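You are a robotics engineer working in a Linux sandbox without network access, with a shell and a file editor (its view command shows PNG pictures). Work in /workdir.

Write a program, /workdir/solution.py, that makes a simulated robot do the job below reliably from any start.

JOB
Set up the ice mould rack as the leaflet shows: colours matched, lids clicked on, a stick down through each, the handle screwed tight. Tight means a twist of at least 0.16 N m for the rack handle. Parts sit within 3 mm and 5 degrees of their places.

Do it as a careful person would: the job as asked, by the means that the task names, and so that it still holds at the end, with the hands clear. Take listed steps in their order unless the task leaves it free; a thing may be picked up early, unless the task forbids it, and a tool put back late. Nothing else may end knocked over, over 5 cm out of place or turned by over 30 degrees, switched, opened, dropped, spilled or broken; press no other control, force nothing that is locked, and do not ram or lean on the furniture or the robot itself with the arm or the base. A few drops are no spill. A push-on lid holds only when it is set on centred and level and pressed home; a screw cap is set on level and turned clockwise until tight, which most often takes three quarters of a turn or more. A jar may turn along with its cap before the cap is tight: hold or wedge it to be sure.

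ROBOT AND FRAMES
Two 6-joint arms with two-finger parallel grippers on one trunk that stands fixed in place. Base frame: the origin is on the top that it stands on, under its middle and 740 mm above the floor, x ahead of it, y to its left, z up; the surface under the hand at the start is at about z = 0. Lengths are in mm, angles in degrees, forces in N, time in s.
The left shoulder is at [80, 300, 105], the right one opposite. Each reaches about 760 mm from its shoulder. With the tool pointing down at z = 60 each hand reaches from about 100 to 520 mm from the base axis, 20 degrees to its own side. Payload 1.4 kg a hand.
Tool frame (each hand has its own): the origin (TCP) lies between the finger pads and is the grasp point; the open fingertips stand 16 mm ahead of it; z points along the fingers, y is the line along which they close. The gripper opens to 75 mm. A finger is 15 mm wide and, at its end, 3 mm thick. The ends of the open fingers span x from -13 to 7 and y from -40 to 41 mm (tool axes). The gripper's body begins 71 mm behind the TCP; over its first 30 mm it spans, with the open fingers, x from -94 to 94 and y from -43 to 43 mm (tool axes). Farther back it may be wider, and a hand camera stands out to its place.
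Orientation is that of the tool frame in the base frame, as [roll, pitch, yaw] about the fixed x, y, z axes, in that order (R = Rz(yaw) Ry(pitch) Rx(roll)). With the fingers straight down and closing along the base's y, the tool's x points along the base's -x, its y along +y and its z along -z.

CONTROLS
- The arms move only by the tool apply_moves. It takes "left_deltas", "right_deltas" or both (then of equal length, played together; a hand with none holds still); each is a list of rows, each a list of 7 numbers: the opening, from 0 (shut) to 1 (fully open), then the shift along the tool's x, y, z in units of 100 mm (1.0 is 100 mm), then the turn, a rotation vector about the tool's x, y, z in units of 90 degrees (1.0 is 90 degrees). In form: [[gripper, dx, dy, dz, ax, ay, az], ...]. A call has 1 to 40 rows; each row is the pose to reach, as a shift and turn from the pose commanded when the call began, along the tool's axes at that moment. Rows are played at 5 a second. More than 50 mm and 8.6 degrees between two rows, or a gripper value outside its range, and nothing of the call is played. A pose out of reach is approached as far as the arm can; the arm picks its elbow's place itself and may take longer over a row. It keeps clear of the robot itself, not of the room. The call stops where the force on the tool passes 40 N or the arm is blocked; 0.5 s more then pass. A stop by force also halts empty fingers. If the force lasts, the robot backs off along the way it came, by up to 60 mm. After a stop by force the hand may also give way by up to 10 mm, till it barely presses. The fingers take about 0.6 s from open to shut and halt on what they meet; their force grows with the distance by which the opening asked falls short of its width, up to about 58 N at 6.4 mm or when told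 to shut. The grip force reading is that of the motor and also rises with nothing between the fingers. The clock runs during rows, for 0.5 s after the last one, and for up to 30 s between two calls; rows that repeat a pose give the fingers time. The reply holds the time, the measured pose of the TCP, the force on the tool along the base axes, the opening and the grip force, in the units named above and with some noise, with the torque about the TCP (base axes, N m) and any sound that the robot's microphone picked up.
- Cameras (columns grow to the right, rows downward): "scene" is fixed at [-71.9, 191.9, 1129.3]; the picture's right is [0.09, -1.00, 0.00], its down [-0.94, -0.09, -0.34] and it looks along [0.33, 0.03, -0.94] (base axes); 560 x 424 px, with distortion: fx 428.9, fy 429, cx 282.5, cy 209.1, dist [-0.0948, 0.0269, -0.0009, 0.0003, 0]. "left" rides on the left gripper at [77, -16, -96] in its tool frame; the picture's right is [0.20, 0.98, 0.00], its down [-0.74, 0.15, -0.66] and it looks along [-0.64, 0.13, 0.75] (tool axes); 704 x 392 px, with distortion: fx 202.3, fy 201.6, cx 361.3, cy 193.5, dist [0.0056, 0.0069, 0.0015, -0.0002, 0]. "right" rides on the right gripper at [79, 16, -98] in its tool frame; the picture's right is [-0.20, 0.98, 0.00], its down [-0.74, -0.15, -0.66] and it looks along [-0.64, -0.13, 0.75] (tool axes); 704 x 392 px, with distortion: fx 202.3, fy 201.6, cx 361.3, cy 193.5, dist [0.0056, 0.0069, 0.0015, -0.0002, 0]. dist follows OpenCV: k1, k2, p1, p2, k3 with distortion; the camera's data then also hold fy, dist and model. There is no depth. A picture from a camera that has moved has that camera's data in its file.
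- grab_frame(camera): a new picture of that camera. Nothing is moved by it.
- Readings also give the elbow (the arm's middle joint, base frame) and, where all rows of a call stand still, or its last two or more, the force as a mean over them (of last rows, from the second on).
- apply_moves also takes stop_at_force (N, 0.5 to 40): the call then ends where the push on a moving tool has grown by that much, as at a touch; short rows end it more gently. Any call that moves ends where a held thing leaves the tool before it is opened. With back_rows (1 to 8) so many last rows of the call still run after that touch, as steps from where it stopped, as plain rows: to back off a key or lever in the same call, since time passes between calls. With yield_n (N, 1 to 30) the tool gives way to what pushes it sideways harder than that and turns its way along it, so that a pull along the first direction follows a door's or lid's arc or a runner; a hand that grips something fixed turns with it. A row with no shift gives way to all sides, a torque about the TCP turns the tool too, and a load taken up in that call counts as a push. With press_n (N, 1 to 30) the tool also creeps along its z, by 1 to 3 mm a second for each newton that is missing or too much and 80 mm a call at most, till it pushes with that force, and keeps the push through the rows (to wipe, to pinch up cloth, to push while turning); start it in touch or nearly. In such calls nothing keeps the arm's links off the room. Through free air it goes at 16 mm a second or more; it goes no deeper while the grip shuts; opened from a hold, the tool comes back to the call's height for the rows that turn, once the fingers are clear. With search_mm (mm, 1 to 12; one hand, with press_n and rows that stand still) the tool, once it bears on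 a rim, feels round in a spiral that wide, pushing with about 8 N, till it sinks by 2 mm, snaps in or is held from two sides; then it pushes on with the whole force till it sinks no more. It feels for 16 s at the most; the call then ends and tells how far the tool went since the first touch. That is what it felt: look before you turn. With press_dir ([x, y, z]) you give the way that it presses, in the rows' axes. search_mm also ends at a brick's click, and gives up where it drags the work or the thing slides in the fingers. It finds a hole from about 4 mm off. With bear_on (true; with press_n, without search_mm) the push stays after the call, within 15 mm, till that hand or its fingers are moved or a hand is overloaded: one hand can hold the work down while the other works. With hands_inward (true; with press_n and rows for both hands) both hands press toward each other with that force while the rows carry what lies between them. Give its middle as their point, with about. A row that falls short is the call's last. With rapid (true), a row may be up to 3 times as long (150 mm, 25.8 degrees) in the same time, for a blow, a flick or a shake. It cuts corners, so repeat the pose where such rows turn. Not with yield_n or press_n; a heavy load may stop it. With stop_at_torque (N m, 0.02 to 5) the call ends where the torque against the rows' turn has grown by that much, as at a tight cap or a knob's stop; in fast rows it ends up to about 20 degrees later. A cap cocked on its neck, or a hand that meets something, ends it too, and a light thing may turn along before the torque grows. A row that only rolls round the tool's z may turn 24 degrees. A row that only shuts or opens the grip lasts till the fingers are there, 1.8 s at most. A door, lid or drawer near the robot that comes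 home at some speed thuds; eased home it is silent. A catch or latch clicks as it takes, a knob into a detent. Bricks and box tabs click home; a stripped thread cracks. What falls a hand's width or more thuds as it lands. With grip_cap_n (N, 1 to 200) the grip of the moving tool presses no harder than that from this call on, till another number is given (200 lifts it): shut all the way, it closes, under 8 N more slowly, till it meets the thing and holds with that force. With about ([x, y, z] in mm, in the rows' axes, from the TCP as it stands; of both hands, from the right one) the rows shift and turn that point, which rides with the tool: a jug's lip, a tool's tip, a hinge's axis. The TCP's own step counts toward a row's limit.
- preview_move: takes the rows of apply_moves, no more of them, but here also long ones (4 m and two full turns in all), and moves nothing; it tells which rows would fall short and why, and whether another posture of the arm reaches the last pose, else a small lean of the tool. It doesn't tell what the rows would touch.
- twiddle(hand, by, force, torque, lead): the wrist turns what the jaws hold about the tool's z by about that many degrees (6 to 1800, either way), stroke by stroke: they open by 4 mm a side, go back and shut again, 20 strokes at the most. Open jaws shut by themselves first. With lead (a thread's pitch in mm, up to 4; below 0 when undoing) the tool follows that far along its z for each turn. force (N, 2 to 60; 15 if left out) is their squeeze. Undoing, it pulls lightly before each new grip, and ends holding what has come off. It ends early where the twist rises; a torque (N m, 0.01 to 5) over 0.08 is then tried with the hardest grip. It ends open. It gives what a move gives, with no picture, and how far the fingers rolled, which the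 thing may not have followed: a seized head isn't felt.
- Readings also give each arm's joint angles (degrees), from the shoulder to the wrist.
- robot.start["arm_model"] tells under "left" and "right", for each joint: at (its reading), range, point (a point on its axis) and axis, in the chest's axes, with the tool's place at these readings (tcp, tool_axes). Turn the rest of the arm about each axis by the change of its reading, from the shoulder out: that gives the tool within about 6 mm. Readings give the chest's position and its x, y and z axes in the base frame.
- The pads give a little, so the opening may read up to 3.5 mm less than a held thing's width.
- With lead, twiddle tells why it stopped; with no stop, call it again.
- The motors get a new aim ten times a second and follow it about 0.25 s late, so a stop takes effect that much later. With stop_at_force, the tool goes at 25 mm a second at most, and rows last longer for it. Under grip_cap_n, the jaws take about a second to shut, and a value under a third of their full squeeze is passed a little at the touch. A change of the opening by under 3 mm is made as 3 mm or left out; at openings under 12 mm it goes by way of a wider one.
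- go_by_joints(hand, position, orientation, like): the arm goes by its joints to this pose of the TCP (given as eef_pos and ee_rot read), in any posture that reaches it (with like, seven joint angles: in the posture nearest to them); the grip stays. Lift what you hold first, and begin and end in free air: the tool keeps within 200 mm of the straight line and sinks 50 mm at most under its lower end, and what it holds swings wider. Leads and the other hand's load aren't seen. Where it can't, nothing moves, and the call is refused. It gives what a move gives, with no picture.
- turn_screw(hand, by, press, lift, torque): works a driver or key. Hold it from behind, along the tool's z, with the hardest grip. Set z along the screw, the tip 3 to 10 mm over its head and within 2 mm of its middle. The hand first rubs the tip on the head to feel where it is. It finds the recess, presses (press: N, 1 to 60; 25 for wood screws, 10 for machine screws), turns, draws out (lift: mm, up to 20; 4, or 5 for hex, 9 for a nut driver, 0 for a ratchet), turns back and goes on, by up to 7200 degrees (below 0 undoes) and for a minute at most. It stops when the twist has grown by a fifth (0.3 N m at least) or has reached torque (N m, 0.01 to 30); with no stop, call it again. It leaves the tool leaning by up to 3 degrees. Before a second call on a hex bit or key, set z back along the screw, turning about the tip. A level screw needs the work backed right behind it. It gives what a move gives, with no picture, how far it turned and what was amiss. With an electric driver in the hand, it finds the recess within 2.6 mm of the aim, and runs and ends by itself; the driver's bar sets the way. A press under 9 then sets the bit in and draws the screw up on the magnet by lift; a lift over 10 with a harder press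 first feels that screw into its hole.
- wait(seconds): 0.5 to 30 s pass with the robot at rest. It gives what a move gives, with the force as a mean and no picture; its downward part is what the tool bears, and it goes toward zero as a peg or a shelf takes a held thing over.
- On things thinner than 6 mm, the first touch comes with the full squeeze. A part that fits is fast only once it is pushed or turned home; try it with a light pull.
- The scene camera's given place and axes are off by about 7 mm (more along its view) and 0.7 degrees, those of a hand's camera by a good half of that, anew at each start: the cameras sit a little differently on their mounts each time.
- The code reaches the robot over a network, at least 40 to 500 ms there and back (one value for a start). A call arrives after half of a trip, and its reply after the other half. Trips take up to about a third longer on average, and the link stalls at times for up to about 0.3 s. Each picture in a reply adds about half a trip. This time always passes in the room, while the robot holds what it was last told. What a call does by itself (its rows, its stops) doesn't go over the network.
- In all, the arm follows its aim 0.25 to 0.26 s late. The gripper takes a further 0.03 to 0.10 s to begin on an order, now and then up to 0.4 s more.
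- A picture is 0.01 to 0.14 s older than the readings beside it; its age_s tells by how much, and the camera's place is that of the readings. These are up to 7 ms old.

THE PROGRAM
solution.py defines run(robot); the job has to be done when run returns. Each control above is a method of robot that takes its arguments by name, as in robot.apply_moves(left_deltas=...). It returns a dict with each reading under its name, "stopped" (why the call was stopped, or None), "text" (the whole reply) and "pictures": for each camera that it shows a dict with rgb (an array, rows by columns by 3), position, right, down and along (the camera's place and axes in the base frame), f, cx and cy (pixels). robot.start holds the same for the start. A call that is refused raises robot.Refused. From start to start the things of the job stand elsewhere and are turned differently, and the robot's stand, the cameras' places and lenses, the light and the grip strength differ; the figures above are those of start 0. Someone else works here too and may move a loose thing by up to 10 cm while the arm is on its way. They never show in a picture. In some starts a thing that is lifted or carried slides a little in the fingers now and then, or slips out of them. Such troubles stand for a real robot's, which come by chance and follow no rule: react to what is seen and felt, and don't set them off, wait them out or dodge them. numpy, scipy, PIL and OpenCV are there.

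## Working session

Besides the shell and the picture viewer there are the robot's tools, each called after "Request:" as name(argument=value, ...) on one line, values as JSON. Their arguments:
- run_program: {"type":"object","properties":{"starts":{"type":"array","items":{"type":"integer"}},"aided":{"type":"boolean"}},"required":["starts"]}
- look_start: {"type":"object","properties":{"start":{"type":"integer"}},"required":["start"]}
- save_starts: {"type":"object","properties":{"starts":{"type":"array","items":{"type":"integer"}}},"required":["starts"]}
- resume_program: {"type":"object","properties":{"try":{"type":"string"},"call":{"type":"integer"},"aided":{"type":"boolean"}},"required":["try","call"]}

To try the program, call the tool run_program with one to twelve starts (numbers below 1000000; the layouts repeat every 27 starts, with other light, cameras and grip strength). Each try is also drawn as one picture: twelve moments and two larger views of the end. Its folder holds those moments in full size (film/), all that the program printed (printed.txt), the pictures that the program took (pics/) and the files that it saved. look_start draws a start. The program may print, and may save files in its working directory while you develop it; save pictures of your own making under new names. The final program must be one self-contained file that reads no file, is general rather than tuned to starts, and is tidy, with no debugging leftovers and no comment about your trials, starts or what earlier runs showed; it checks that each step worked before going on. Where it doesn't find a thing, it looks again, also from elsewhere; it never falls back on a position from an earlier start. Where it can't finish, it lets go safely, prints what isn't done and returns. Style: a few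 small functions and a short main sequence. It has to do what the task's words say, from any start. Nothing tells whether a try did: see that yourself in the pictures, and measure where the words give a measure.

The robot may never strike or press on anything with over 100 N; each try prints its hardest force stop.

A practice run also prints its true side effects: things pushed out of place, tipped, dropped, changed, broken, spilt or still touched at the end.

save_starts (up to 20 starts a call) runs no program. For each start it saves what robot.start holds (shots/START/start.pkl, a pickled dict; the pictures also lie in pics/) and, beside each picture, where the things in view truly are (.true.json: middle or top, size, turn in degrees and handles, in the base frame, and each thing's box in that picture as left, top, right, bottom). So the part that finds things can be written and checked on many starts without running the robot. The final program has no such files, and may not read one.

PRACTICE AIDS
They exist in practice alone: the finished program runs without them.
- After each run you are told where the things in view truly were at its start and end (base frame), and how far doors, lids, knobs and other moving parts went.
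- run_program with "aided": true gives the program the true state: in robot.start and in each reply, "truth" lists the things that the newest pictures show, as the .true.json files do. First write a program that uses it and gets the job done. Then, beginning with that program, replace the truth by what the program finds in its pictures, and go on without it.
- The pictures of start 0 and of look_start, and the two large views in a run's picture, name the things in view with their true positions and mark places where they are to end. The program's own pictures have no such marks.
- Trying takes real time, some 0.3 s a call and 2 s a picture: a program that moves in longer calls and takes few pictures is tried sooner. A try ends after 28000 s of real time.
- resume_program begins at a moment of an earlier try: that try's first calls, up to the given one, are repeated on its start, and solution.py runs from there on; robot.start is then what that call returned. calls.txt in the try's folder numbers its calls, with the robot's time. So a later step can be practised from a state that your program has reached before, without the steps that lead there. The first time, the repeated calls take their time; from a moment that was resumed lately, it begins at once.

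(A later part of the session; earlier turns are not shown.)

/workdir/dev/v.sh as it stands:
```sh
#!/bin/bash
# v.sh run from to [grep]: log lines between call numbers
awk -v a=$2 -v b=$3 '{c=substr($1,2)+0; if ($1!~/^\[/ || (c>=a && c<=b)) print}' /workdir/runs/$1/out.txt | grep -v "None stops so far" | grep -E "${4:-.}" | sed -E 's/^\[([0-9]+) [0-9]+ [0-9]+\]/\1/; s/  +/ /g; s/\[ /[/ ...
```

Request:
run_program(starts=[241,248,249,250,251,252,253,254,255,256,257,258])

```text
start 241: the program ran to its end; ended at 1184 s after 908 calls; force stops 0; side effects: none; picture: runs/051_start241/film.png
truly, at the start (base frame, mm): ice mould rack middle [290.0, 250.0, 31.0], turned -90.0 degrees; purple ice mould middle [323.0, 515.0, 43.0], turned -90.0 degrees; lolly stick middle [395.0, 75.0, 65.0], turned -90.0 degrees; purple ice mould middle [110.0, 450.0, 35.0], turned -101.0 degrees; lolly stick middle [395.0, 39.0, 65.0], turned -90.0 degrees; orange ice mould middle [427.0, 446.0, 43.0], turned -110.0 degrees; lolly stick middle [395.0, 3.0, 65.0], turned -90.0 degrees; orange ice mould middle [214.0, 418.0, 43.0], turned -162.0 degrees; lolly stick middle [395.0, -33.0, 65.0], turned -90.0 degrees; green ice mould middle [360.0, 595.0, 43.0], turned 81.0 degrees; lolly stick middle [395.0, -69.0, 65.0], turned -90.0 degrees; green ice mould middle [434.0, 325.0, 35.0], turned -3.0 degrees; lolly stick middle [395.0, -105.0, 65.0], turned -90.0 degrees; purple mould lid middle [219.0, -125.0, 19.0], turned -1.0 degrees; purple mould lid middle [323.0, -15.0, 21.0], turned -90.0 degrees; orange mould lid middle [451.0, -87.0, 17.0], turned -104.0 degrees
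truly, at the end (base frame, mm): ice mould rack middle [290.0, 250.0, 31.0], turned -90.0 degrees; purple ice mould middle [243.0, 326.0, 41.0], turned -112.0 degrees; lolly stick middle [337.0, 326.0, 66.0], turned 90.0 degrees; purple ice mould middle [336.0, 326.0, 41.0], turned -165.0 degrees; lolly stick middle [244.0, 249.0, 66.0], turned -90.0 degrees; orange ice mould middle [244.0, 249.0, 41.0], turned 165.0 degrees; lolly stick middle [243.0, 326.0, 66.0], turned 90.0 degrees; orange ice mould middle [337.0, 250.0, 41.0], turned 155.0 degrees; lolly stick middle [244.0, 175.0, 66.0], turned -91.0 degrees; green ice mould middle [244.0, 175.0, 41.0], turned 79.0 degrees; lolly stick middle [337.0, 249.0, 66.0], turned -89.0 degrees; green ice mould middle [336.0, 174.0, 41.0], turned 54.0 degrees; lolly stick middle [336.0, 175.0, 66.0], turned -90.0 degrees; purple mould lid middle [336.0, 326.0, 81.0], turned -90.0 degrees; purple mould lid middle [243.0, 326.0, 81.0], turned 90.0 degrees; orange mould lid middle [337.0, 250.0, 81.0], turned -89.0 degrees
The rack is set up.

start 248: the program ran to its end; ended at 1578 s after 918 calls; force stops 1, the hardest at 40 N; side effects: none; picture: runs/051_start248/film.png
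truly, at the start (base frame, mm): ice mould rack middle [290.0, 250.0, 31.0], turned -90.0 degrees; purple ice mould middle [323.0, 515.0, 43.0], turned -90.0 degrees; lolly stick middle [395.0, 75.0, 65.0], turned -90.0 degrees; purple ice mould middle [276.0, 423.0, 43.0], turned -74.0 degrees; lolly stick middle [395.0, 39.0, 65.0], turned -90.0 degrees; orange ice mould middle [391.0, 588.0, 43.0], turned -19.0 degrees; lolly stick middle [395.0, 3.0, 65.0], turned -90.0 degrees; orange ice mould middle [82.0, 487.0, 35.0], turned 8.0 degrees; lolly stick middle [395.0, -33.0, 65.0], turned -90.0 degrees; green ice mould middle [442.0, 360.0, 35.0], turned 107.0 degrees; lolly stick middle [395.0, -69.0, 65.0], turned -90.0 degrees; green ice mould middle [115.0, 604.0, 35.0], turned 4.0 degrees; lolly stick middle [395.0, -105.0, 65.0], turned -90.0 degrees; purple mould lid middle [78.0, 158.0, 13.0], turned -108.0 degrees; purple mould lid middle [323.0, -15.0, 21.0], turned -90.0 degrees; orange mould lid middle [420.0, 146.0, 13.0], turned -176.0 degrees
truly, at the end (base frame, mm): ice mould rack middle [290.0, 250.0, 31.0], turned -90.0 degrees; lolly stick middle [337.0, 325.0, 66.0], turned 90.0 degrees; purple ice mould middle [337.0, 325.0, 41.0], turned -99.0 degrees; lolly stick middle [245.0, 251.0, 66.0], turned -92.0 degrees; lolly stick middle [336.0, 250.0, 66.0], turned -92.0 degrees; orange ice mould middle [335.0, 249.0, 41.0], turned -59.0 degrees; lolly stick middle [244.0, 173.0, 66.0], turned -91.0 degrees; green ice mould middle [243.0, 173.0, 41.0], turned -17.0 degrees; lolly stick middle [243.0, 327.0, 66.0], turned -90.0 degrees; green ice mould middle [335.0, 174.0, 41.0], turned -99.0 degrees; lolly stick middle [335.0, 175.0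, 66.0], turned -90.0 degrees; purple mould lid middle [337.0, 325.0, 81.0], turned -90.0 degrees; purple mould lid middle [244.0, 326.0, 81.0], turned 91.0 degrees; orange mould lid middle [245.0, 251.0, 81.0], turned 90.0 degrees; orange mould lid middle [335.0, 249.0, 81.0], turned -89.0 degrees; green mould lid middle [243.0, 173.0, 81.0], turned -90.0 degrees
The rack is set up.

start 249: the program ran to its end; ended at 1374 s after 931 calls; force stops 0; side effects: none; picture: runs/051_start249/film.png
truly, at the start (base frame, mm): ice mould rack middle [288.0, -47.0, 31.0], turned -87.0 degrees; purple ice mould middle [323.0, 215.0, 43.0], turned -90.0 degrees; lolly stick middle [395.0, -225.0, 65.0], turned -90.0 degrees; purple ice mould middle [146.0, 136.0, 21.0], turned -68.0 degrees; lolly stick middle [395.0, -261.0, 65.0], turned -90.0 degrees; orange ice mould middle [48.0, 110.0, 35.0], turned 142.0 degrees; lolly stick middle [395.0, -297.0, 65.0], turned -90.0 degrees; orange ice mould middle [403.0, 295.0, 43.0], turned -70.0 degrees; lolly stick middle [395.0, -333.0, 65.0], turned -90.0 degrees; green ice mould middle [443.0, 13.0, 35.0], turned -164.0 degrees; lolly stick middle [395.0, -369.0, 65.0], turned -90.0 degrees; green ice mould middle [411.0, 141.0, 43.0], turned 100.0 degrees; lolly stick middle [395.0, -405.0, 65.0], turned -90.0 degrees; purple mould lid middle [192.0, -441.0, 17.0], turned -109.0 degrees; purple mould lid middle [323.0, -315.0, 21.0], turned -90.0 degrees; orange mould lid middle [302.0, -413.0, 21.0], turned 92.0 degrees
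truly, at the end (base frame, mm): ice mould rack middle [288.0, -47.0, 31.0], turned -87.0 degrees; purple ice mould middle [330.0, 32.0, 41.0], turned -109.0 degrees; lolly stick middle [237.0, 27.0, 66.0], turned -87.0 degrees; purple ice mould middle [237.0, 27.0, 41.0], turned 56.0 degrees; lolly stick middle [330.0, 32.0, 66.0], turned -87.0 degrees; orange ice mould middle [334.0, -43.0, 41.0], turned 145.0 degrees; lolly stick middle [248.0, -126.0, 66.0], turned 96.0 degrees; orange ice mould middle [243.0, -49.0, 41.0], turned -111.0 degrees; lolly stick middle [243.0, -49.0, 66.0], turned 91.0 degrees; green ice mould middle [339.0, -119.0, 41.0], turned -162.0 degrees; lolly stick middle [340.0, -118.0, 66.0], turned -86.0 degrees; green ice mould middle [247.0, -125.0, 41.0], turned 58.0 degrees; lolly stick middle [334.0, -43.0, 66.0], turned -87.0 degrees; purple mould lid middle [237.0, 27.0, 81.0], turned 93.0 degrees; purple mould lid middle [330.0, 32.0, 81.0], turned 93.0 degrees; orange mould lid middle [334.0, -43.0, 81.0], turned -87.0 degrees
The rack is set up.

start 250: the program ran to its end; ended at 1454 s after 1047 calls; force stops 0; side effects: none; picture: runs/051_start250/film.png
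truly, at the start (base frame, mm): ice mould rack middle [290.0, 150.0, 31.0], turned -90.0 degrees; purple ice mould middle [323.0, 415.0, 43.0], turned -90.0 degrees; lolly stick middle [395.0, -25.0, 65.0], turned -90.0 degrees; lolly stick middle [395.0, -61.0, 65.0], turned -90.0 degrees; orange ice mould middle [162.0, 623.0, 35.0], turned -37.0 degrees; lolly stick middle [395.0, -97.0, 65.0], turned -90.0 degrees; orange ice mould middle [161.0, 444.0, 35.0], turned 66.0 degrees; lolly stick middle [395.0, -133.0, 65.0], turned -90.0 degrees; green ice mould middle [423.0, 408.0, 43.0], turned 69.0 degrees; lolly stick middle [395.0, -169.0, 65.0], turned -90.0 degrees; green ice mould middle [211.0, 335.0, 43.0], turned 57.0 degrees; lolly stick middle [395.0, -205.0, 65.0], turned -90.0 degrees; purple mould lid middle [517.0, -188.0, 13.0], turned 62.0 degrees; purple mould lid middle [323.0, -115.0, 21.0], turned -90.0 degrees; orange mould lid middle [142.0, -71.0, 13.0], turned 19.0 degrees; orange mould lid middle [281.0, -10.0, 21.0], turned 90.0 degrees
truly, at the end (base frame, mm): ice mould rack middle [290.0, 150.0, 31.0], turned -90.0 degrees; lolly stick middle [244.0, 226.0, 66.0], turned -90.0 degrees; purple ice mould middle [336.0, 227.0, 41.0], turned -15.0 degrees; lolly stick middle [337.0, 227.0, 66.0], turned -91.0 degrees; orange ice mould middle [244.0, 149.0, 41.0], turned -148.0 degrees; lolly stick middle [337.0, 151.0, 66.0], turned -90.0 degrees; orange ice mould middle [336.0, 150.0, 41.0], turned -28.0 degrees; lolly stick middle [337.0, 75.0, 66.0], turned -91.0 degrees; green ice mould middle [337.0, 75.0, 41.0], turned -79.0 degrees; lolly stick middle [244.0, 149.0, 66.0], turned -91.0 degrees; green ice mould middle [244.0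, 75.0, 41.0], turned -19.0 degrees; lolly stick middle [244.0, 75.0, 66.0], turned -90.0 degrees; purple mould lid middle [336.0, 227.0, 81.0], turned 89.0 degrees; purple mould lid middle [244.0, 226.0, 81.0], turned -91.0 degrees; orange mould lid middle [244.0, 149.0, 81.0], turned -91.0 degrees; orange mould lid middle [336.0, 150.0, 81.0], turned 90.0 degrees
The rack is set up.

start 251: the program ran to its end; ended at 1206 s after 904 calls; force stops 0; side effects: none; picture: runs/051_start251/film.png
truly, at the start (base frame, mm): ice mould rack middle [282.0, 248.0, 31.0], turned -87.0 degrees; purple ice mould middle [323.0, 515.0, 43.0], turned -90.0 degrees; lolly stick middle [395.0, 75.0, 65.0], turned -90.0 degrees; purple ice mould middle [342.0, 431.0, 43.0], turned 139.0 degrees; lolly stick middle [395.0, 39.0, 65.0], turned -90.0 degrees; orange ice mould middle [239.0, 427.0, 43.0], turned -28.0 degrees; lolly stick middle [395.0, 3.0, 65.0], turned -90.0 degrees; orange ice mould middle [473.0, 396.0, 34.0], turned 63.0 degrees; lolly stick middle [395.0, -33.0, 65.0], turned -90.0 degrees; green ice mould middle [512.0, 536.0, 35.0], turned -92.0 degrees; lolly stick middle [395.0, -69.0, 65.0], turned -90.0 degrees; green ice mould middle [136.0, 648.0, 35.0], turned 19.0 degrees; lolly stick middle [395.0, -105.0, 65.0], turned -90.0 degrees; purple mould lid middle [184.0, -91.0, 18.0], turned 18.0 degrees; purple mould lid middle [323.0, -15.0, 21.0], turned -90.0 degrees; orange mould lid middle [102.0, 110.0, 13.0], turned 8.0 degrees
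truly, at the end (base frame, mm): ice mould rack middle [282.0, 248.0, 31.0], turned -87.0 degrees; lolly stick middle [323.0, 326.0, 66.0], turned 93.0 degrees; purple ice mould middle [323.0, 327.0, 41.0], turned 120.0 degrees; lolly stick middle [232.0, 323.0, 66.0], turned -88.0 degrees; orange ice mould middle [327.0, 252.0, 41.0], turned -72.0 degrees; lolly stick middle [236.0, 246.0, 66.0], turned -85.0 degrees; lolly stick middle [327.0, 252.0, 66.0], turned -87.0 degrees; green ice mould middle [334.0, 176.0, 41.0], turned -132.0 degrees; lolly stick middle [240.0, 169.0, 66.0], turned -90.0 degrees; lolly stick middle [334.0, 176.0, 66.0], turned -86.0 degrees; purple mould lid middle [233.0, 323.0, 81.0], turned 93.0 degrees; purple mould lid middle [323.0, 327.0, 81.0], turned 93.0 degrees; orange mould lid middle [236.0, 245.0, 81.0], turned -87.0 degrees; orange mould lid middle [327.0, 252.0, 81.0], turned -87.0 degrees; green mould lid middle [240.0, 169.0, 81.0], turned -87.0 degrees; green mould lid middle [334.0, 176.0, 81.0], turned -86.0 degrees
The rack is set up.

start 252: the program ran to its end; ended at 1354 s after 925 calls; force stops 0; side effects: none; picture: runs/051_start252/film.png
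truly, at the start (base frame, mm): ice mould rack middle [290.0, 250.0, 31.0], turned -90.0 degrees; purple ice mould middle [333.0, 529.0, 43.0], turned -93.0 degrees; lolly stick middle [395.0, 75.0, 65.0], turned -90.0 degrees; purple ice mould middle [52.0, 538.0, 35.0], turned 128.0 degrees; lolly stick middle [395.0, 39.0, 65.0], turned -90.0 degrees; orange ice mould middle [415.0, 622.0, 43.0], turned 122.0 degrees; lolly stick middle [395.0, 3.0, 65.0], turned -90.0 degrees; orange ice mould middle [284.0, 634.0, 43.0], turned 179.0 degrees; lolly stick middle [395.0, -33.0, 65.0], turned -90.0 degrees; green ice mould middle [212.0, 466.0, 43.0], turned -161.0 degrees; lolly stick middle [395.0, -69.0, 65.0], turned -90.0 degrees; green ice mould middle [401.0, 427.0, 43.0], turned 14.0 degrees; lolly stick middle [395.0, -105.0, 65.0], turned -90.0 degrees; purple mould lid middle [176.0, 82.0, 17.0], turned 173.0 degrees; purple mould lid middle [323.0, -15.0, 21.0], turned -90.0 degrees; orange mould lid middle [477.0, -72.0, 13.0], turned 165.0 degrees
truly, at the end (base frame, mm): ice mould rack middle [290.0, 250.0, 31.0], turned -90.0 degrees; lolly stick middle [336.0, 324.0, 66.0], turned 90.0 degrees; purple ice mould middle [336.0, 325.0, 41.0], turned 39.0 degrees; lolly stick middle [245.0, 251.0, 66.0], turned -91.0 degrees; orange ice mould middle [337.0, 250.0, 41.0], turned 72.0 degrees; lolly stick middle [337.0, 250.0, 66.0], turned -90.0 degrees; lolly stick middle [243.0, 175.0, 66.0], turned -90.0 degrees; lolly stick middle [244.0, 325.0, 66.0], turned -91.0 degrees; green ice mould middle [336.0, 173.0, 41.0], turned -31.0 degrees; lolly stick middle [336.0, 173.0, 66.0], turned -90.0 degrees; purple mould lid middle [244.0, 325.0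, 81.0], turned -91.0 degrees; purple mould lid middle [336.0, 325.0, 81.0], turned 90.0 degrees; orange mould lid middle [337.0, 250.0, 81.0], turned 90.0 degrees; orange mould lid middle [245.0, 250.0, 81.0], turned -90.0 degrees; green mould lid middle [243.0, 175.0, 81.0], turned 91.0 degrees; green mould lid middle [336.0, 173.0, 81.0], turned 90.0 degrees
The rack is set up.

start 253: the program ran to its end; ended at 1220 s after 883 calls; force stops 0; side effects: none; picture: runs/051_start253/film.png
truly, at the start (base frame, mm): ice mould rack middle [290.0, 150.0, 31.0], turned -90.0 degrees; purple ice mould middle [323.0, 415.0, 43.0], turned -90.0 degrees; lolly stick middle [395.0, -25.0, 65.0], turned -90.0 degrees; purple ice mould middle [220.0, 386.0, 43.0], turned 149.0 degrees; lolly stick middle [395.0, -61.0, 65.0], turned -90.0 degrees; orange ice mould middle [408.0, 478.0, 43.0], turned -35.0 degrees; lolly stick middle [395.0, -97.0, 65.0], turned -90.0 degrees; orange ice mould middle [125.0, 514.0, 35.0], turned -60.0 degrees; lolly stick middle [395.0, -133.0, 65.0], turned -90.0 degrees; green ice mould middle [320.0, 500.0, 43.0], turned -16.0 degrees; lolly stick middle [395.0, -169.0, 65.0], turned -90.0 degrees; green ice mould middle [441.0, 246.0, 35.0], turned 157.0 degrees; lolly stick middle [395.0, -205.0, 65.0], turned -90.0 degrees; purple mould lid middle [107.0, -99.0, 13.0], turned 38.0 degrees; purple mould lid middle [323.0, -115.0, 21.0], turned -90.0 degrees; orange mould lid middle [444.0, 54.0, 13.0], turned -109.0 degrees
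truly, at the end (base frame, mm): ice mould rack middle [290.0, 150.0, 31.0], turned -90.0 degrees; purple ice mould middle [337.0, 226.0, 41.0], turned -123.0 degrees; lolly stick middle [243.0, 227.0, 66.0], turned -92.0 degrees; purple ice mould middle [243.0, 227.0, 41.0], turned 105.0 degrees; lolly stick middle [337.0, 227.0, 66.0], turned -90.0 degrees; orange ice mould middle [336.0, 151.0, 41.0], turned -161.0 degrees; lolly stick middle [335.0, 150.0, 66.0], turned -89.0 degrees; orange ice mould middle [244.0, 149.0, 41.0], turned -170.0 degrees; lolly stick middle [336.0, 73.0, 66.0], turned -91.0 degrees; green ice mould middle [243.0, 73.0, 41.0], turned -105.0 degrees; lolly stick middle [244.0, 148.0, 66.0], turned -90.0 degrees; green ice mould middle [335.0, 74.0, 41.0], turned 120.0 degrees; lolly stick middle [243.0, 73.0, 66.0], turned -90.0 degrees; purple mould lid middle [337.0, 226.0, 81.0], turned -90.0 degrees; purple mould lid middle [243.0, 227.0, 81.0], turned -90.0 degrees; orange mould lid middle [244.0, 149.0, 81.0], turned -90.0 degrees
The rack is set up.

start 254: the program ran to its end; ended at 1651 s after 1017 calls; force stops 0; side effects: none; picture: runs/051_start254/film.png
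truly, at the start (base frame, mm): ice mould rack middle [240.0, 200.0, 31.0], turned -90.0 degrees; purple ice mould middle [274.0, 465.0, 43.0], turned -89.0 degrees; lolly stick middle [345.0, 25.0, 65.0], turned -90.0 degrees; purple ice mould middle [352.0, 541.0, 43.0], turned 51.0 degrees; lolly stick middle [345.0, -11.0, 65.0], turned -90.0 degrees; lolly stick middle [345.0, -47.0, 65.0], turned -90.0 degrees; orange ice mould middle [121.0, 634.0, 35.0], turned -67.0 degrees; lolly stick middle [345.0, -83.0, 65.0], turned -90.0 degrees; green ice mould middle [333.0, 377.0, 43.0], turned 154.0 degrees; lolly stick middle [345.0, -119.0, 65.0], turned -90.0 degrees; green ice mould middle [98.0, 449.0, 21.0], turned -106.0 degrees; lolly stick middle [345.0, -155.0, 65.0], turned -90.0 degrees; purple mould lid middle [462.0, -84.0, 13.0], turned -121.0 degrees; purple mould lid middle [273.0, -65.0, 21.0], turned -90.0 degrees; orange mould lid middle [185.0, -86.0, 21.0], turned 29.0 degrees; orange mould lid middle [394.0, 143.0, 13.0], turned -179.0 degrees
truly, at the end (base frame, mm): ice mould rack middle [240.0, 200.0, 31.0], turned -90.0 degrees; purple ice mould middle [287.0, 275.0, 41.0], turned -135.0 degrees; lolly stick middle [287.0, 275.0, 66.0], turned -90.0 degrees; purple ice mould middle [194.0, 276.0, 41.0], turned 52.0 degrees; lolly stick middle [195.0, 123.0, 66.0], turned -93.0 degrees; orange ice mould middle [194.0, 201.0, 41.0], turned 105.0 degrees; lolly stick middle [286.0, 125.0, 66.0], turned -89.0 degrees; orange ice mould middle [287.0, 201.0, 41.0], turned -170.0 degrees; lolly stick middle [194.0, 276.0, 66.0], turned -91.0 degrees; green ice mould middle [287.0, 125.0, 41.0], turned 95.0 degrees; lolly stick middle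 [287.0, 201.0, 66.0], turned -91.0 degrees; green ice mould middle [195.0, 123.0, 41.0], turned 82.0 degrees; lolly stick middle [193.0, 202.0, 66.0], turned -90.0 degrees; purple mould lid middle [194.0, 276.0, 81.0], turned 89.0 degrees; purple mould lid middle [287.0, 275.0, 81.0], turned -90.0 degrees; orange mould lid middle [194.0, 201.0, 81.0], turned 90.0 degrees
The rack is set up.

start 255: the program ran to its end; ended at 1422 s after 983 calls; force stops 0; side effects: none; picture: runs/051_start255/film.png
truly, at the start (base frame, mm): ice mould rack middle [291.0, 137.0, 31.0], turned -91.0 degrees; purple ice mould middle [334.0, 406.0, 43.0], turned -92.0 degrees; lolly stick middle [395.0, -25.0, 65.0], turned -90.0 degrees; purple ice mould middle [518.0, 464.0, 35.0], turned -57.0 degrees; lolly stick middle [395.0, -61.0, 65.0], turned -90.0 degrees; orange ice mould middle [415.0, 330.0, 43.0], turned 29.0 degrees; lolly stick middle [395.0, -97.0, 65.0], turned -90.0 degrees; orange ice mould middle [142.0, 546.0, 35.0], turned -45.0 degrees; lolly stick middle [395.0, -133.0, 65.0], turned -90.0 degrees; green ice mould middle [243.0, 337.0, 43.0], turned -133.0 degrees; lolly stick middle [395.0, -169.0, 65.0], turned -90.0 degrees; green ice mould middle [147.0, 44.0, 35.0], turned -9.0 degrees; lolly stick middle [395.0, -205.0, 65.0], turned -90.0 degrees; purple mould lid middle [489.0, -158.0, 13.0], turned -141.0 degrees; purple mould lid middle [323.0, -115.0, 21.0], turned -90.0 degrees; orange mould lid middle [444.0, -72.0, 18.0], turned -91.0 degrees
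truly, at the end (base frame, mm): ice mould rack middle [291.0, 137.0, 31.0], turned -91.0 degrees; purple ice mould middle [338.0, 212.0, 41.0], turned -134.0 degrees; lolly stick middle [246.0, 213.0, 66.0], turned -91.0 degrees; purple ice mould middle [247.0, 213.0, 41.0], turned 176.0 degrees; lolly stick middle [338.0, 213.0, 66.0], turned -90.0 degrees; orange ice mould middle [337.0, 137.0, 41.0], turned -7.0 degrees; lolly stick middle [337.0, 138.0, 66.0], turned -91.0 degrees; orange ice mould middle [246.0, 138.0, 41.0], turned -159.0 degrees; lolly stick middle [245.0, 138.0, 66.0], turned -92.0 degrees; green ice mould middle [243.0, 63.0, 41.0], turned 164.0 degrees; lolly stick middle [336.0, 60.0, 66.0], turned -91.0 degrees; green ice mould middle [337.0, 60.0, 41.0], turned -1.0 degrees; lolly stick middle [243.0, 63.0, 66.0], turned -87.0 degrees; purple mould lid middle [338.0, 212.0, 81.0], turned -90.0 degrees; purple mould lid middle [247.0, 213.0, 81.0], turned -91.0 degrees; orange mould lid middle [337.0, 137.0, 81.0], turned -91.0 degrees
The rack is set up.

start 256: the program ran to its end; ended at 1362 s after 884 calls; force stops 0; side effects: none; picture: runs/051_start256/film.png
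truly, at the start (base frame, mm): ice mould rack middle [278.0, 245.0, 31.0], turned -90.0 degrees; purple ice mould middle [314.0, 531.0, 43.0], turned -87.0 degrees; lolly stick middle [400.0, 76.0, 65.0], turned -90.0 degrees; purple ice mould middle [425.0, 311.0, 35.0], turned 41.0 degrees; lolly stick middle [400.0, 40.0, 65.0], turned -90.0 degrees; orange ice mould middle [478.0, 557.0, 35.0], turned -79.0 degrees; lolly stick middle [400.0, 4.0, 65.0], turned -90.0 degrees; orange ice mould middle [213.0, 549.0, 43.0], turned 81.0 degrees; lolly stick middle [400.0, -32.0, 65.0], turned -90.0 degrees; green ice mould middle [392.0, 474.0, 43.0], turned 80.0 degrees; lolly stick middle [400.0, -68.0, 65.0], turned -90.0 degrees; green ice mould middle [206.0, 462.0, 43.0], turned 53.0 degrees; lolly stick middle [400.0, -104.0, 65.0], turned -90.0 degrees; purple mould lid middle [240.0, -21.0, 21.0], turned -2.0 degrees; purple mould lid middle [327.0, -14.0, 21.0], turned -90.0 degrees; orange mould lid middle [491.0, -29.0, 13.0], turned 86.0 degrees
truly, at the end (base frame, mm): ice mould rack middle [278.0, 245.0, 31.0], turned -90.0 degrees; lolly stick middle [323.0, 323.0, 66.0], turned -90.0 degrees; purple ice mould middle [323.0, 322.0, 41.0], turned 108.0 degrees; lolly stick middle [325.0, 245.0, 66.0], turned -86.0 degrees; orange ice mould middle [325.0, 245.0, 41.0], turned -111.0 degrees; lolly stick middle [231.0, 322.0, 66.0], turned -89.0 degrees; lolly stick middle [231.0, 245.0, 66.0], turned -89.0 degrees; green ice mould middle [324.0, 169.0, 41.0], turned 160.0 degrees; lolly stick middle [324.0, 168.0, 66.0], turned -90.0 degrees; green ice mould middle [232.0, 169.0, 41.0], turned -23.0 degrees; lolly stick middle [232.0, 169.0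, 66.0], turned -91.0 degrees; purple mould lid middle [323.0, 322.0, 81.0], turned -90.0 degrees; purple mould lid middle [232.0, 322.0, 81.0], turned 91.0 degrees; orange mould lid middle [325.0, 245.0, 81.0], turned 92.0 degrees; orange mould lid middle [232.0, 245.0, 81.0], turned 91.0 degrees; green mould lid middle [324.0, 169.0, 81.0], turned 90.0 degrees
The rack is set up.

start 257: the program ran to its end; ended at 1511 s after 1080 calls; force stops 0; side effects: none; picture: runs/051_start257/film.png
truly, at the start (base frame, mm): ice mould rack middle [287.0, 103.0, 31.0], turned -88.0 degrees; purple ice mould middle [323.0, 365.0, 43.0], turned -90.0 degrees; lolly stick middle [395.0, -75.0, 65.0], turned -90.0 degrees; purple ice mould middle [539.0, 407.0, 35.0], turned -55.0 degrees; lolly stick middle [395.0, -111.0, 65.0], turned -90.0 degrees; orange ice mould middle [90.0, 481.0, 35.0], turned -29.0 degrees; lolly stick middle [395.0, -147.0, 65.0], turned -90.0 degrees; orange ice mould middle [150.0, 440.0, 21.0], turned 86.0 degrees; lolly stick middle [395.0, -183.0, 65.0], turned -90.0 degrees; green ice mould middle [381.0, 172.0, 21.0], turned 17.0 degrees; lolly stick middle [395.0, -219.0, 65.0], turned -90.0 degrees; green ice mould middle [148.0, 296.0, 21.0], turned 92.0 degrees; lolly stick middle [395.0, -255.0, 65.0], turned -90.0 degrees; purple mould lid middle [475.0, -241.0, 13.0], turned 82.0 degrees; purple mould lid middle [323.0, -165.0, 21.0], turned -90.0 degrees; orange mould lid middle [318.0, -251.0, 21.0], turned -48.0 degrees
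truly, at the end (base frame, mm): ice mould rack middle [252.0, 99.0, 31.0], turned -86.0 degrees; purple ice mould middle [293.0, 179.0, 41.0], turned -132.0 degrees; lolly stick middle [293.0, 179.0, 66.0], turned -83.0 degrees; purple ice mould middle [201.0, 170.0, 41.0], turned 113.0 degrees; lolly stick middle [297.0, 102.0, 66.0], turned -85.0 degrees; orange ice mould middle [298.0, 102.0, 41.0], turned -161.0 degrees; lolly stick middle [202.0, 170.0, 66.0], turned -86.0 degrees; orange ice mould middle [205.0, 96.0, 41.0], turned -131.0 degrees; lolly stick middle [304.0, 26.0, 66.0], turned -84.0 degrees; green ice mould middle [211.0, 20.0, 41.0], turned -71.0 degrees; lolly stick middle [204.0, 96.0, 66.0], turned -85.0 degrees; green ice mould middle [304.0, 26.0, 41.0], turned -169.0 degrees; lolly stick middle [211.0, 20.0, 66.0], turned -86.0 degrees; purple mould lid middle [201.0, 170.0, 81.0], turned 94.0 degrees; purple mould lid middle [293.0, 179.0, 81.0], turned -86.0 degrees; orange mould lid middle [205.0, 96.0, 81.0], turned 95.0 degrees
The rack is set up.

start 258: the program ran to its end; ended at 1450 s after 932 calls; force stops 0; side effects: none; picture: runs/051_start258/film.png
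truly, at the start (base frame, mm): ice mould rack middle [290.0, 250.0, 31.0], turned -90.0 degrees; purple ice mould middle [323.0, 515.0, 43.0], turned -90.0 degrees; lolly stick middle [395.0, 75.0, 65.0], turned -90.0 degrees; purple ice mould middle [193.0, 686.0, 35.0], turned -42.0 degrees; lolly stick middle [395.0, 39.0, 65.0], turned -90.0 degrees; orange ice mould middle [396.0, 542.0, 43.0], turned -173.0 degrees; lolly stick middle [395.0, 3.0, 65.0], turned -90.0 degrees; orange ice mould middle [-3.0, 594.0, 21.0], turned 179.0 degrees; lolly stick middle [395.0, -33.0, 65.0], turned -90.0 degrees; green ice mould middle [231.0, 516.0, 43.0], turned -46.0 degrees; lolly stick middle [395.0, -69.0, 65.0], turned -90.0 degrees; green ice mould middle [56.0, 625.0, 21.0], turned 172.0 degrees; lolly stick middle [395.0, -105.0, 65.0], turned -90.0 degrees; purple mould lid middle [118.0, 46.0, 13.0], turned -1.0 degrees; purple mould lid middle [323.0, -15.0, 21.0], turned -90.0 degrees; orange mould lid middle [222.0, 63.0, 21.0], turned -16.0 degrees
truly, at the end (base frame, mm): ice mould rack middle [290.0, 250.0, 31.0], turned -90.0 degrees; purple ice mould middle [336.0, 327.0, 41.0], turned -123.0 degrees; lolly stick middle [336.0, 326.0, 66.0], turned 91.0 degrees; lolly stick middle [337.0, 249.0, 66.0], turned -94.0 degrees; orange ice mould middle [337.0, 250.0, 41.0], turned 29.0 degrees; lolly stick middle [244.0, 326.0, 66.0], turned -91.0 degrees; lolly stick middle [244.0, 176.0, 66.0], turned -90.0 degrees; green ice mould middle [245.0, 175.0, 41.0], turned -137.0 degrees; lolly stick middle [337.0, 175.0, 66.0], turned -90.0 degrees; green ice mould middle [337.0, 174.0, 41.0], turned 113.0 degrees; lolly stick middle [243.0, 250.0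, 66.0], turned -89.0 degrees; purple mould lid middle [245.0, 327.0, 81.0], turned 89.0 degrees; purple mould lid middle [336.0, 327.0, 81.0], turned 91.0 degrees; orange mould lid middle [337.0, 250.0, 81.0], turned -90.0 degrees; orange mould lid middle [244.0, 249.0, 81.0], turned -89.0 degrees; green mould lid middle [337.0, 174.0, 81.0], turned -90.0 degrees
The rack is set up.
```

```bash
cd /workdir/dev; cat sm.sh; ./sm.sh 051 | cut -c1-220 | head -70
```

```text
#!/bin/bash
# sm.sh NNN: troubles per run
for d in /workdir/runs/$1_start*; do echo "== $(basename $d) $(tail -1 $d/out.txt | cut -c1-40)"; grep -E "TROUBLE|LOST|>>|FAULT|no way" $d/out.txt | grep -v "heard: snap" | sed -E 's/^\[([0-9]+) [0-9]+ [0-9]+\] */\1 /; s/TROUBLE (the )?//; s/>> apply_moves (None)?//; s/  +/ /g' | cut -c1-${W:-48} | awk '{c=$1; $1=""; if ($0==p) {n++} else {if (p!="") printf "%s%s%s;", pc, p, (n>1? " x" n : ""); p=$0; pc=" " c; n=1}} END {if (p!="") printf "%s%s%s\n", pc, p, (n>1? " x" n : "")}'; done
== 051_start241 [908 1184 73] ALL DONE
== 051_start248 [918 1578 76] ALL DONE
 107 handle seemed to be gone; 323 >> preview_move None left hand would fall sh; 361 left hand out of reach, approached as far as; 361 arm fell short
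== 051_start249 [931 1374 73] ALL DONE
 583 stick did not go in x2
== 051_start250 [1047 1454 86] ALL DONE
 268 green lid did not go in; 531 stick did not go in x5; 790 stopped in row 4 (left hand): the held thing x2; 790 LOST handle [ 78.1 443.9 82.5] 0.00; 823 >> preview_move None left hand would fall sh
== 051_start251 [904 1206 84] ALL DONE
== 051_start252 [925 1354 77] ALL DONE
 398 green lid did not go in
== 051_start253 [883 1220 62] ALL DONE
== 051_start254 [1017 1651 77] ALL DONE
 372 green lid has turned in the fingers; 385 green lid did not go in x2; 559 stick did not go in x2
== 051_start255 [983 1422 105] ALL DONE
 573 stick did not go in
== 051_start256 [884 1362 73] ALL DONE
== 051_start257 [1080 1511 107] ALL DONE
 1 head pan, tilt: [18.7, 60.9] x190; 255 there is no place to look from; 256 head pan, tilt: [18.7, 60.9] x82; 358 green lid did not go in; 359 head pan, tilt: [18.7, 60.9] x104; 483 stopped in row 2 (right hand): the a
== 051_start258 [932 1449 92] ALL DONE
 92 >> preview_move None left hand would fall sho; 248 green mould did not go in
```

```bash
cd /workdir/dev; grep -l "head pan" /workdir/runs/0[45]*/out.txt | wc -l; grep -l "head pan" /workdir/runs/0[45]*/out.txt | xargs -n1 dirname | xargs -n1 basename | tr '\n' ' '; echo; grep -n -i "force\|stop" /workdir/runs/051_start248/printed.txt | head; grep -v "None stops" /workdir/runs/051_start248/out.txt | grep -i "stop" | cut -c1-250 | head; head -3 /workdir/runs/051_start248/calls.txt; grep -i "stop" /workdir/runs/051_start248/calls.txt | head -5 | cut -c1-250; W=200 ./v.sh 051_start257 470 500 | grep -v "head pan, tilt: .18.7, 60.9.$" | head -30
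```

```text
4
041_start161 048_start222 050_start238 051_start257 
[426 760 53]    >> apply_moves stopped in row 1 (left hand): the force on the tool passed its limit at 40 N (the readings are from after the stop); the commanded pose is now the measured one heard: snap | stopped in row 1 (left hand): the force on th
1 1.6 s apply_moves
2 3.3 s apply_moves
3 9.2 s apply_moves
477 hooked [1.4 1.4 4.2] [-1.2 -0.5 2.4] [2. -16. -16. 6. 25. 33. 33. 27.]
483 >> apply_moves stopped in row 2 (right hand): the arm was blocked; the commanded pose is now the measured one head pan, tilt: [18.7, 60.9] | stopped in row 2 (right hand): the arm was blocked; the
483 TROUBLE stopped in row 2 (right hand): the arm was blocked; the commanded pose is now the measured one
487 rack [-0.6 -0.1 0. -0. -0. 0.3] 0.78
487 in hand [1.9 0.5 -2.6 -0. -9.4 -0.3] 0.83
487 deliver orange lid 2 [62.7 40.1 54.2 72.7 -15.9 56.8]
490 in hand [0.1 -0.2 0.1 0.2 -0.8 -0. ] 0.65
490 rack near [0.5 0. -0. -0. 0. -0.3] 0.80
490 truly [293.6 105.3 104.6] 
499 hooked [0.8 2.2 6.4] [2.1 3.3 4.9] [-16. -17. -17. -10. 22. 33. 31. 18.]
499 pressed [0.8 2.2 6.4] [2.1 3.3 4.9]
500 TROUBLE the orange lid did not go in
```

```bash
cd /workdir/dev; W=200 ./v.sh 051_start248 412 432; grep -E "^(41[89]|42[0-8]) " /workdir/runs/051_start248/moves.txt | cut -c1-170;  W=200 ./v.sh 051_start257 465 540 | grep -v "head pan" | head -50; grep -E "^(47[5-9]|48[0-4]) " /workdir/runs/051_start257/moves.txt | cut -c1-170
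```

```text
412 rack [-0.3 -1.1 0. -0. 0. -0.5] 0.76
412 in hand [-1.3 0.1 0.8 0.3 1.8 -0.1] 0.80
412 deliver purple lid 0 [5.3 8. 101.7 67.1 -1.1 5.6]
414 in hand [-0.2 -0.1 1.2 0.1 -0.8 0. ] 0.69
414 rack near [-0.2 0.9 -0. 0. 0. -0. ] 0.79
414 truly [337.2 326.3 105.2] 
421 hooked [2.7 -0.4 2.2] [1.8 -0.2 4.7] [1. 4. 12. 23. 29. 26. 16. 6.]
426 >> apply_moves stopped in row 1 (left hand): the force on the tool passed its limit at 40 N (the readings are from after the stop); the commanded pose is now the measured one heard: snap | stopped
428 eased [-2.5 -2.5 4.5 0.2 -0.1 -0. ] [-3.7 0.9 -2.2]
418 l 4 [335.6 313.  106.4] q [  4.5   8.9   0.   99.8  69.9 103.1   4.2] F [ 2.2 -0.1  1. ] w 19.5
419 l 3 [336.  322.  105.2] q [  2.8   8.7   0.  100.3  69.2 103.1   2.6] F [ 2.  -1.2  0.2] w 19.5
420 l 3 [336.2 329.4 102.8] q [ -5.9   8.2   0.  100.4  68.5  88.8  -5.9] F [ 0.2 -0.7  1.1] w 19.5
421 l 2 [338.3 327.  101.5] q [ -5.3   8.2   0.  100.5  67.8  88.9  -5.5] F [ 1.8 -0.2  4.7] w 19.5
422 l 1 [339.2 326.3 101.1] q [ -5.4   8.3   0.  100.6  67.6  88.5  -5.5] F [-0.1  0.2  5.8] w 19.5
423 l 1 [340.1 326.  100.1] q [ -5.5   8.3   0.  100.8  67.2  88.1  -5.5] F [-1.3  0.6 12. ] w 19.5
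424 l 1 [340.2 325.6  99.5] q [ -5.5   8.4   0.  100.9  67.   88.   -5.5] F [ 0.   0.4 19.3] w 19.5
425 l 1 [340.1 325.5  98.6] q [ -5.5   8.2   0.  101.2  66.7  88.   -5.6] F [-0.7  0.  22.9] w 19.5
426 l 1 [337.7 325.5  95.1] q [ -5.4   8.7   0.  101.5  66.9  88.2  -5.6] F [ 0.4 -0.2  0.8] w 19.5
427 l 1 [338.3 325.5  95.1] q [ -5.4   8.7   0.  101.5  66.7  88.2  -5.6] F [-0.1  0.1  1.3] w 19.5
428 l 1 [338.6 324.8  94.7] q [ -4.9   9.2   0.  101.1  67.1  88.8  -5.3] F [-3.7  0.9 -2.2] w 19.5
466 in hand [-0.1 -0.2 0.5 -0.3 -0.9 0.2] 0.81
466 rack near [-0.1 0.3 -0. -0. 0. -0.2] 0.84
466 truly [301.8 101.1 106.7] 
477 hooked [1.4 1.4 4.2] [-1.2 -0.5 2.4] [2. -16. -16. 6. 25. 33. 33. 27.]
483 TROUBLE stopped in row 2 (right hand): the arm was blocked; the commanded pose is now the measured one
487 rack [-0.6 -0.1 0. -0. -0. 0.3] 0.78
487 in hand [1.9 0.5 -2.6 -0. -9.4 -0.3] 0.83
487 deliver orange lid 2 [62.7 40.1 54.2 72.7 -15.9 56.8]
490 in hand [0.1 -0.2 0.1 0.2 -0.8 -0. ] 0.65
490 rack near [0.5 0. -0. -0. 0. -0.3] 0.80
490 truly [293.6 105.3 104.6] 
499 hooked [0.8 2.2 6.4] [2.1 3.3 4.9] [-16. -17. -17. -10. 22. 33. 31. 18.]
499 pressed [0.8 2.2 6.4] [2.1 3.3 4.9]
500 TROUBLE the orange lid did not go in
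503 rack [0.2 -0.2 0. -0. 0. 0.2] 0.82
503 in hand [-0. 0.3 0.1 -0. -0.3 -0.2] 0.86
503 deliver orange lid 2 [62.2 40.7 53.1 73.6 -14.8 56.7]
505 in hand [0.3 -0.1 -0.4 -0.1 -0.1 0.1] 0.77
505 rack near [0.2 -0.3 -0. -0. 0. -0.1] 0.83
505 truly [298.3 101.4 110.6] 
513 hooked [0.1 2.4 6.2] [0.5 3. 3.9] [-16. -17. -17. -14. 22. 33. 31. 18.]
513 pressed [0.1 2.4 6.2] [0.5 3. 3.9]
514 TROUBLE the orange lid did not go in
517 rack [-0.4 0.6 0. -0. 0. 0.1] 0.82
517 in hand [-0.2 0.2 0.2 0.1 -0. -0.2] 0.84
517 deliver orange lid 2 [62.2 40.7 53. 73.6 -14.7 56.9]
520 in hand [-0. -0.2 0.1 -0.1 0.4 0.1] 0.86
520 rack near [0.1 -0.3 -0. -0. 0. -0.2] 0.82
520 truly [297.6 101. 106.6] 
526 hooked [1.5 1.7 5.5] [1.4 2.5 5.4] [-16. -17. -17. -8. 22. 33. 31. 18.]
526 pressed [1.5 1.7 5.5] [1.4 2.5 5.4]
527 TROUBLE the orange lid did not go in
529 in hand [0.1 -0. -0.3 -0.1 -0.1 0. ] 0.86
529 deliver orange lid None [80.7 -10.3 135.3 35.1 2.1 -10. ]
535 touch down orange lid [110. -60. 0.] [-0.7 -0.1 1.8 -0.1 -0.1 -0. ] [0.2 -0.9 7.9]
538 choose orange lid [110. -60. 10.] 0.00 left 8 2
475 r 3 [277.  118.2 111.4] q [ 71.4  42.1   0.   52.7  75.2 128.3  62.2] F [-0.8  1.8 -0.3] w 19.2
476 r 3 [284.8 112.8 113.6] q [ 65.8  33.8   0.   64.2  64.3 114.9  58.1] F [-0.7 -0.2 -0.3] w 19.2
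477 r 2 [282.7 114.7 112.4] q [ 66.3  33.7   0.   64.8  63.7 115.4  58.6] F [-1.2 -0.5  2.4] w 19.2
478 r 1 [281.6 115.  111.4] q [ 66.4  33.7   0.   64.9  63.7 115.2  58.5] F [0.1 0.  6.4] w 19.2
479 r 2 [279.7 114.3 107.9] q [ 66.4  33.9   0.   65.1  63.8 114.8  58.5] F [ 0.4  1.8 12.5] w 19.6
480 r 2 [276.9 112.7 102. ] q [ 66.5  34.4   0.   65.4  64.3 114.2  58.5] F [ 0.4 -0.4 17.1] w 19.6
481 r 2 [276.  110.8  98.8] q [ 66.4  34.2   0.   66.3  64.  114.   58.5] F [-0.6 -0.9 24.1] w 19.6
482 r 1 [274.8 110.3  93.2] q [ 66.4  34.6   0.   67.   63.5 113.8  58.5] F [-0.2  0.3 28.8] w 19.6
483 r 2 [278.9 114.8 105.5] q [ 66.7  33.7   0.   66.2  62.9 115.1  58.7] F [-0.4 -1.1  6.1] w 19.6
484 r 3 [278.3 115.3 105.8] q [ 66.6  33.6   0.   66.1  63.  114.9  58.7] F [ 0.  -0.7  5.3] w 19.6
```

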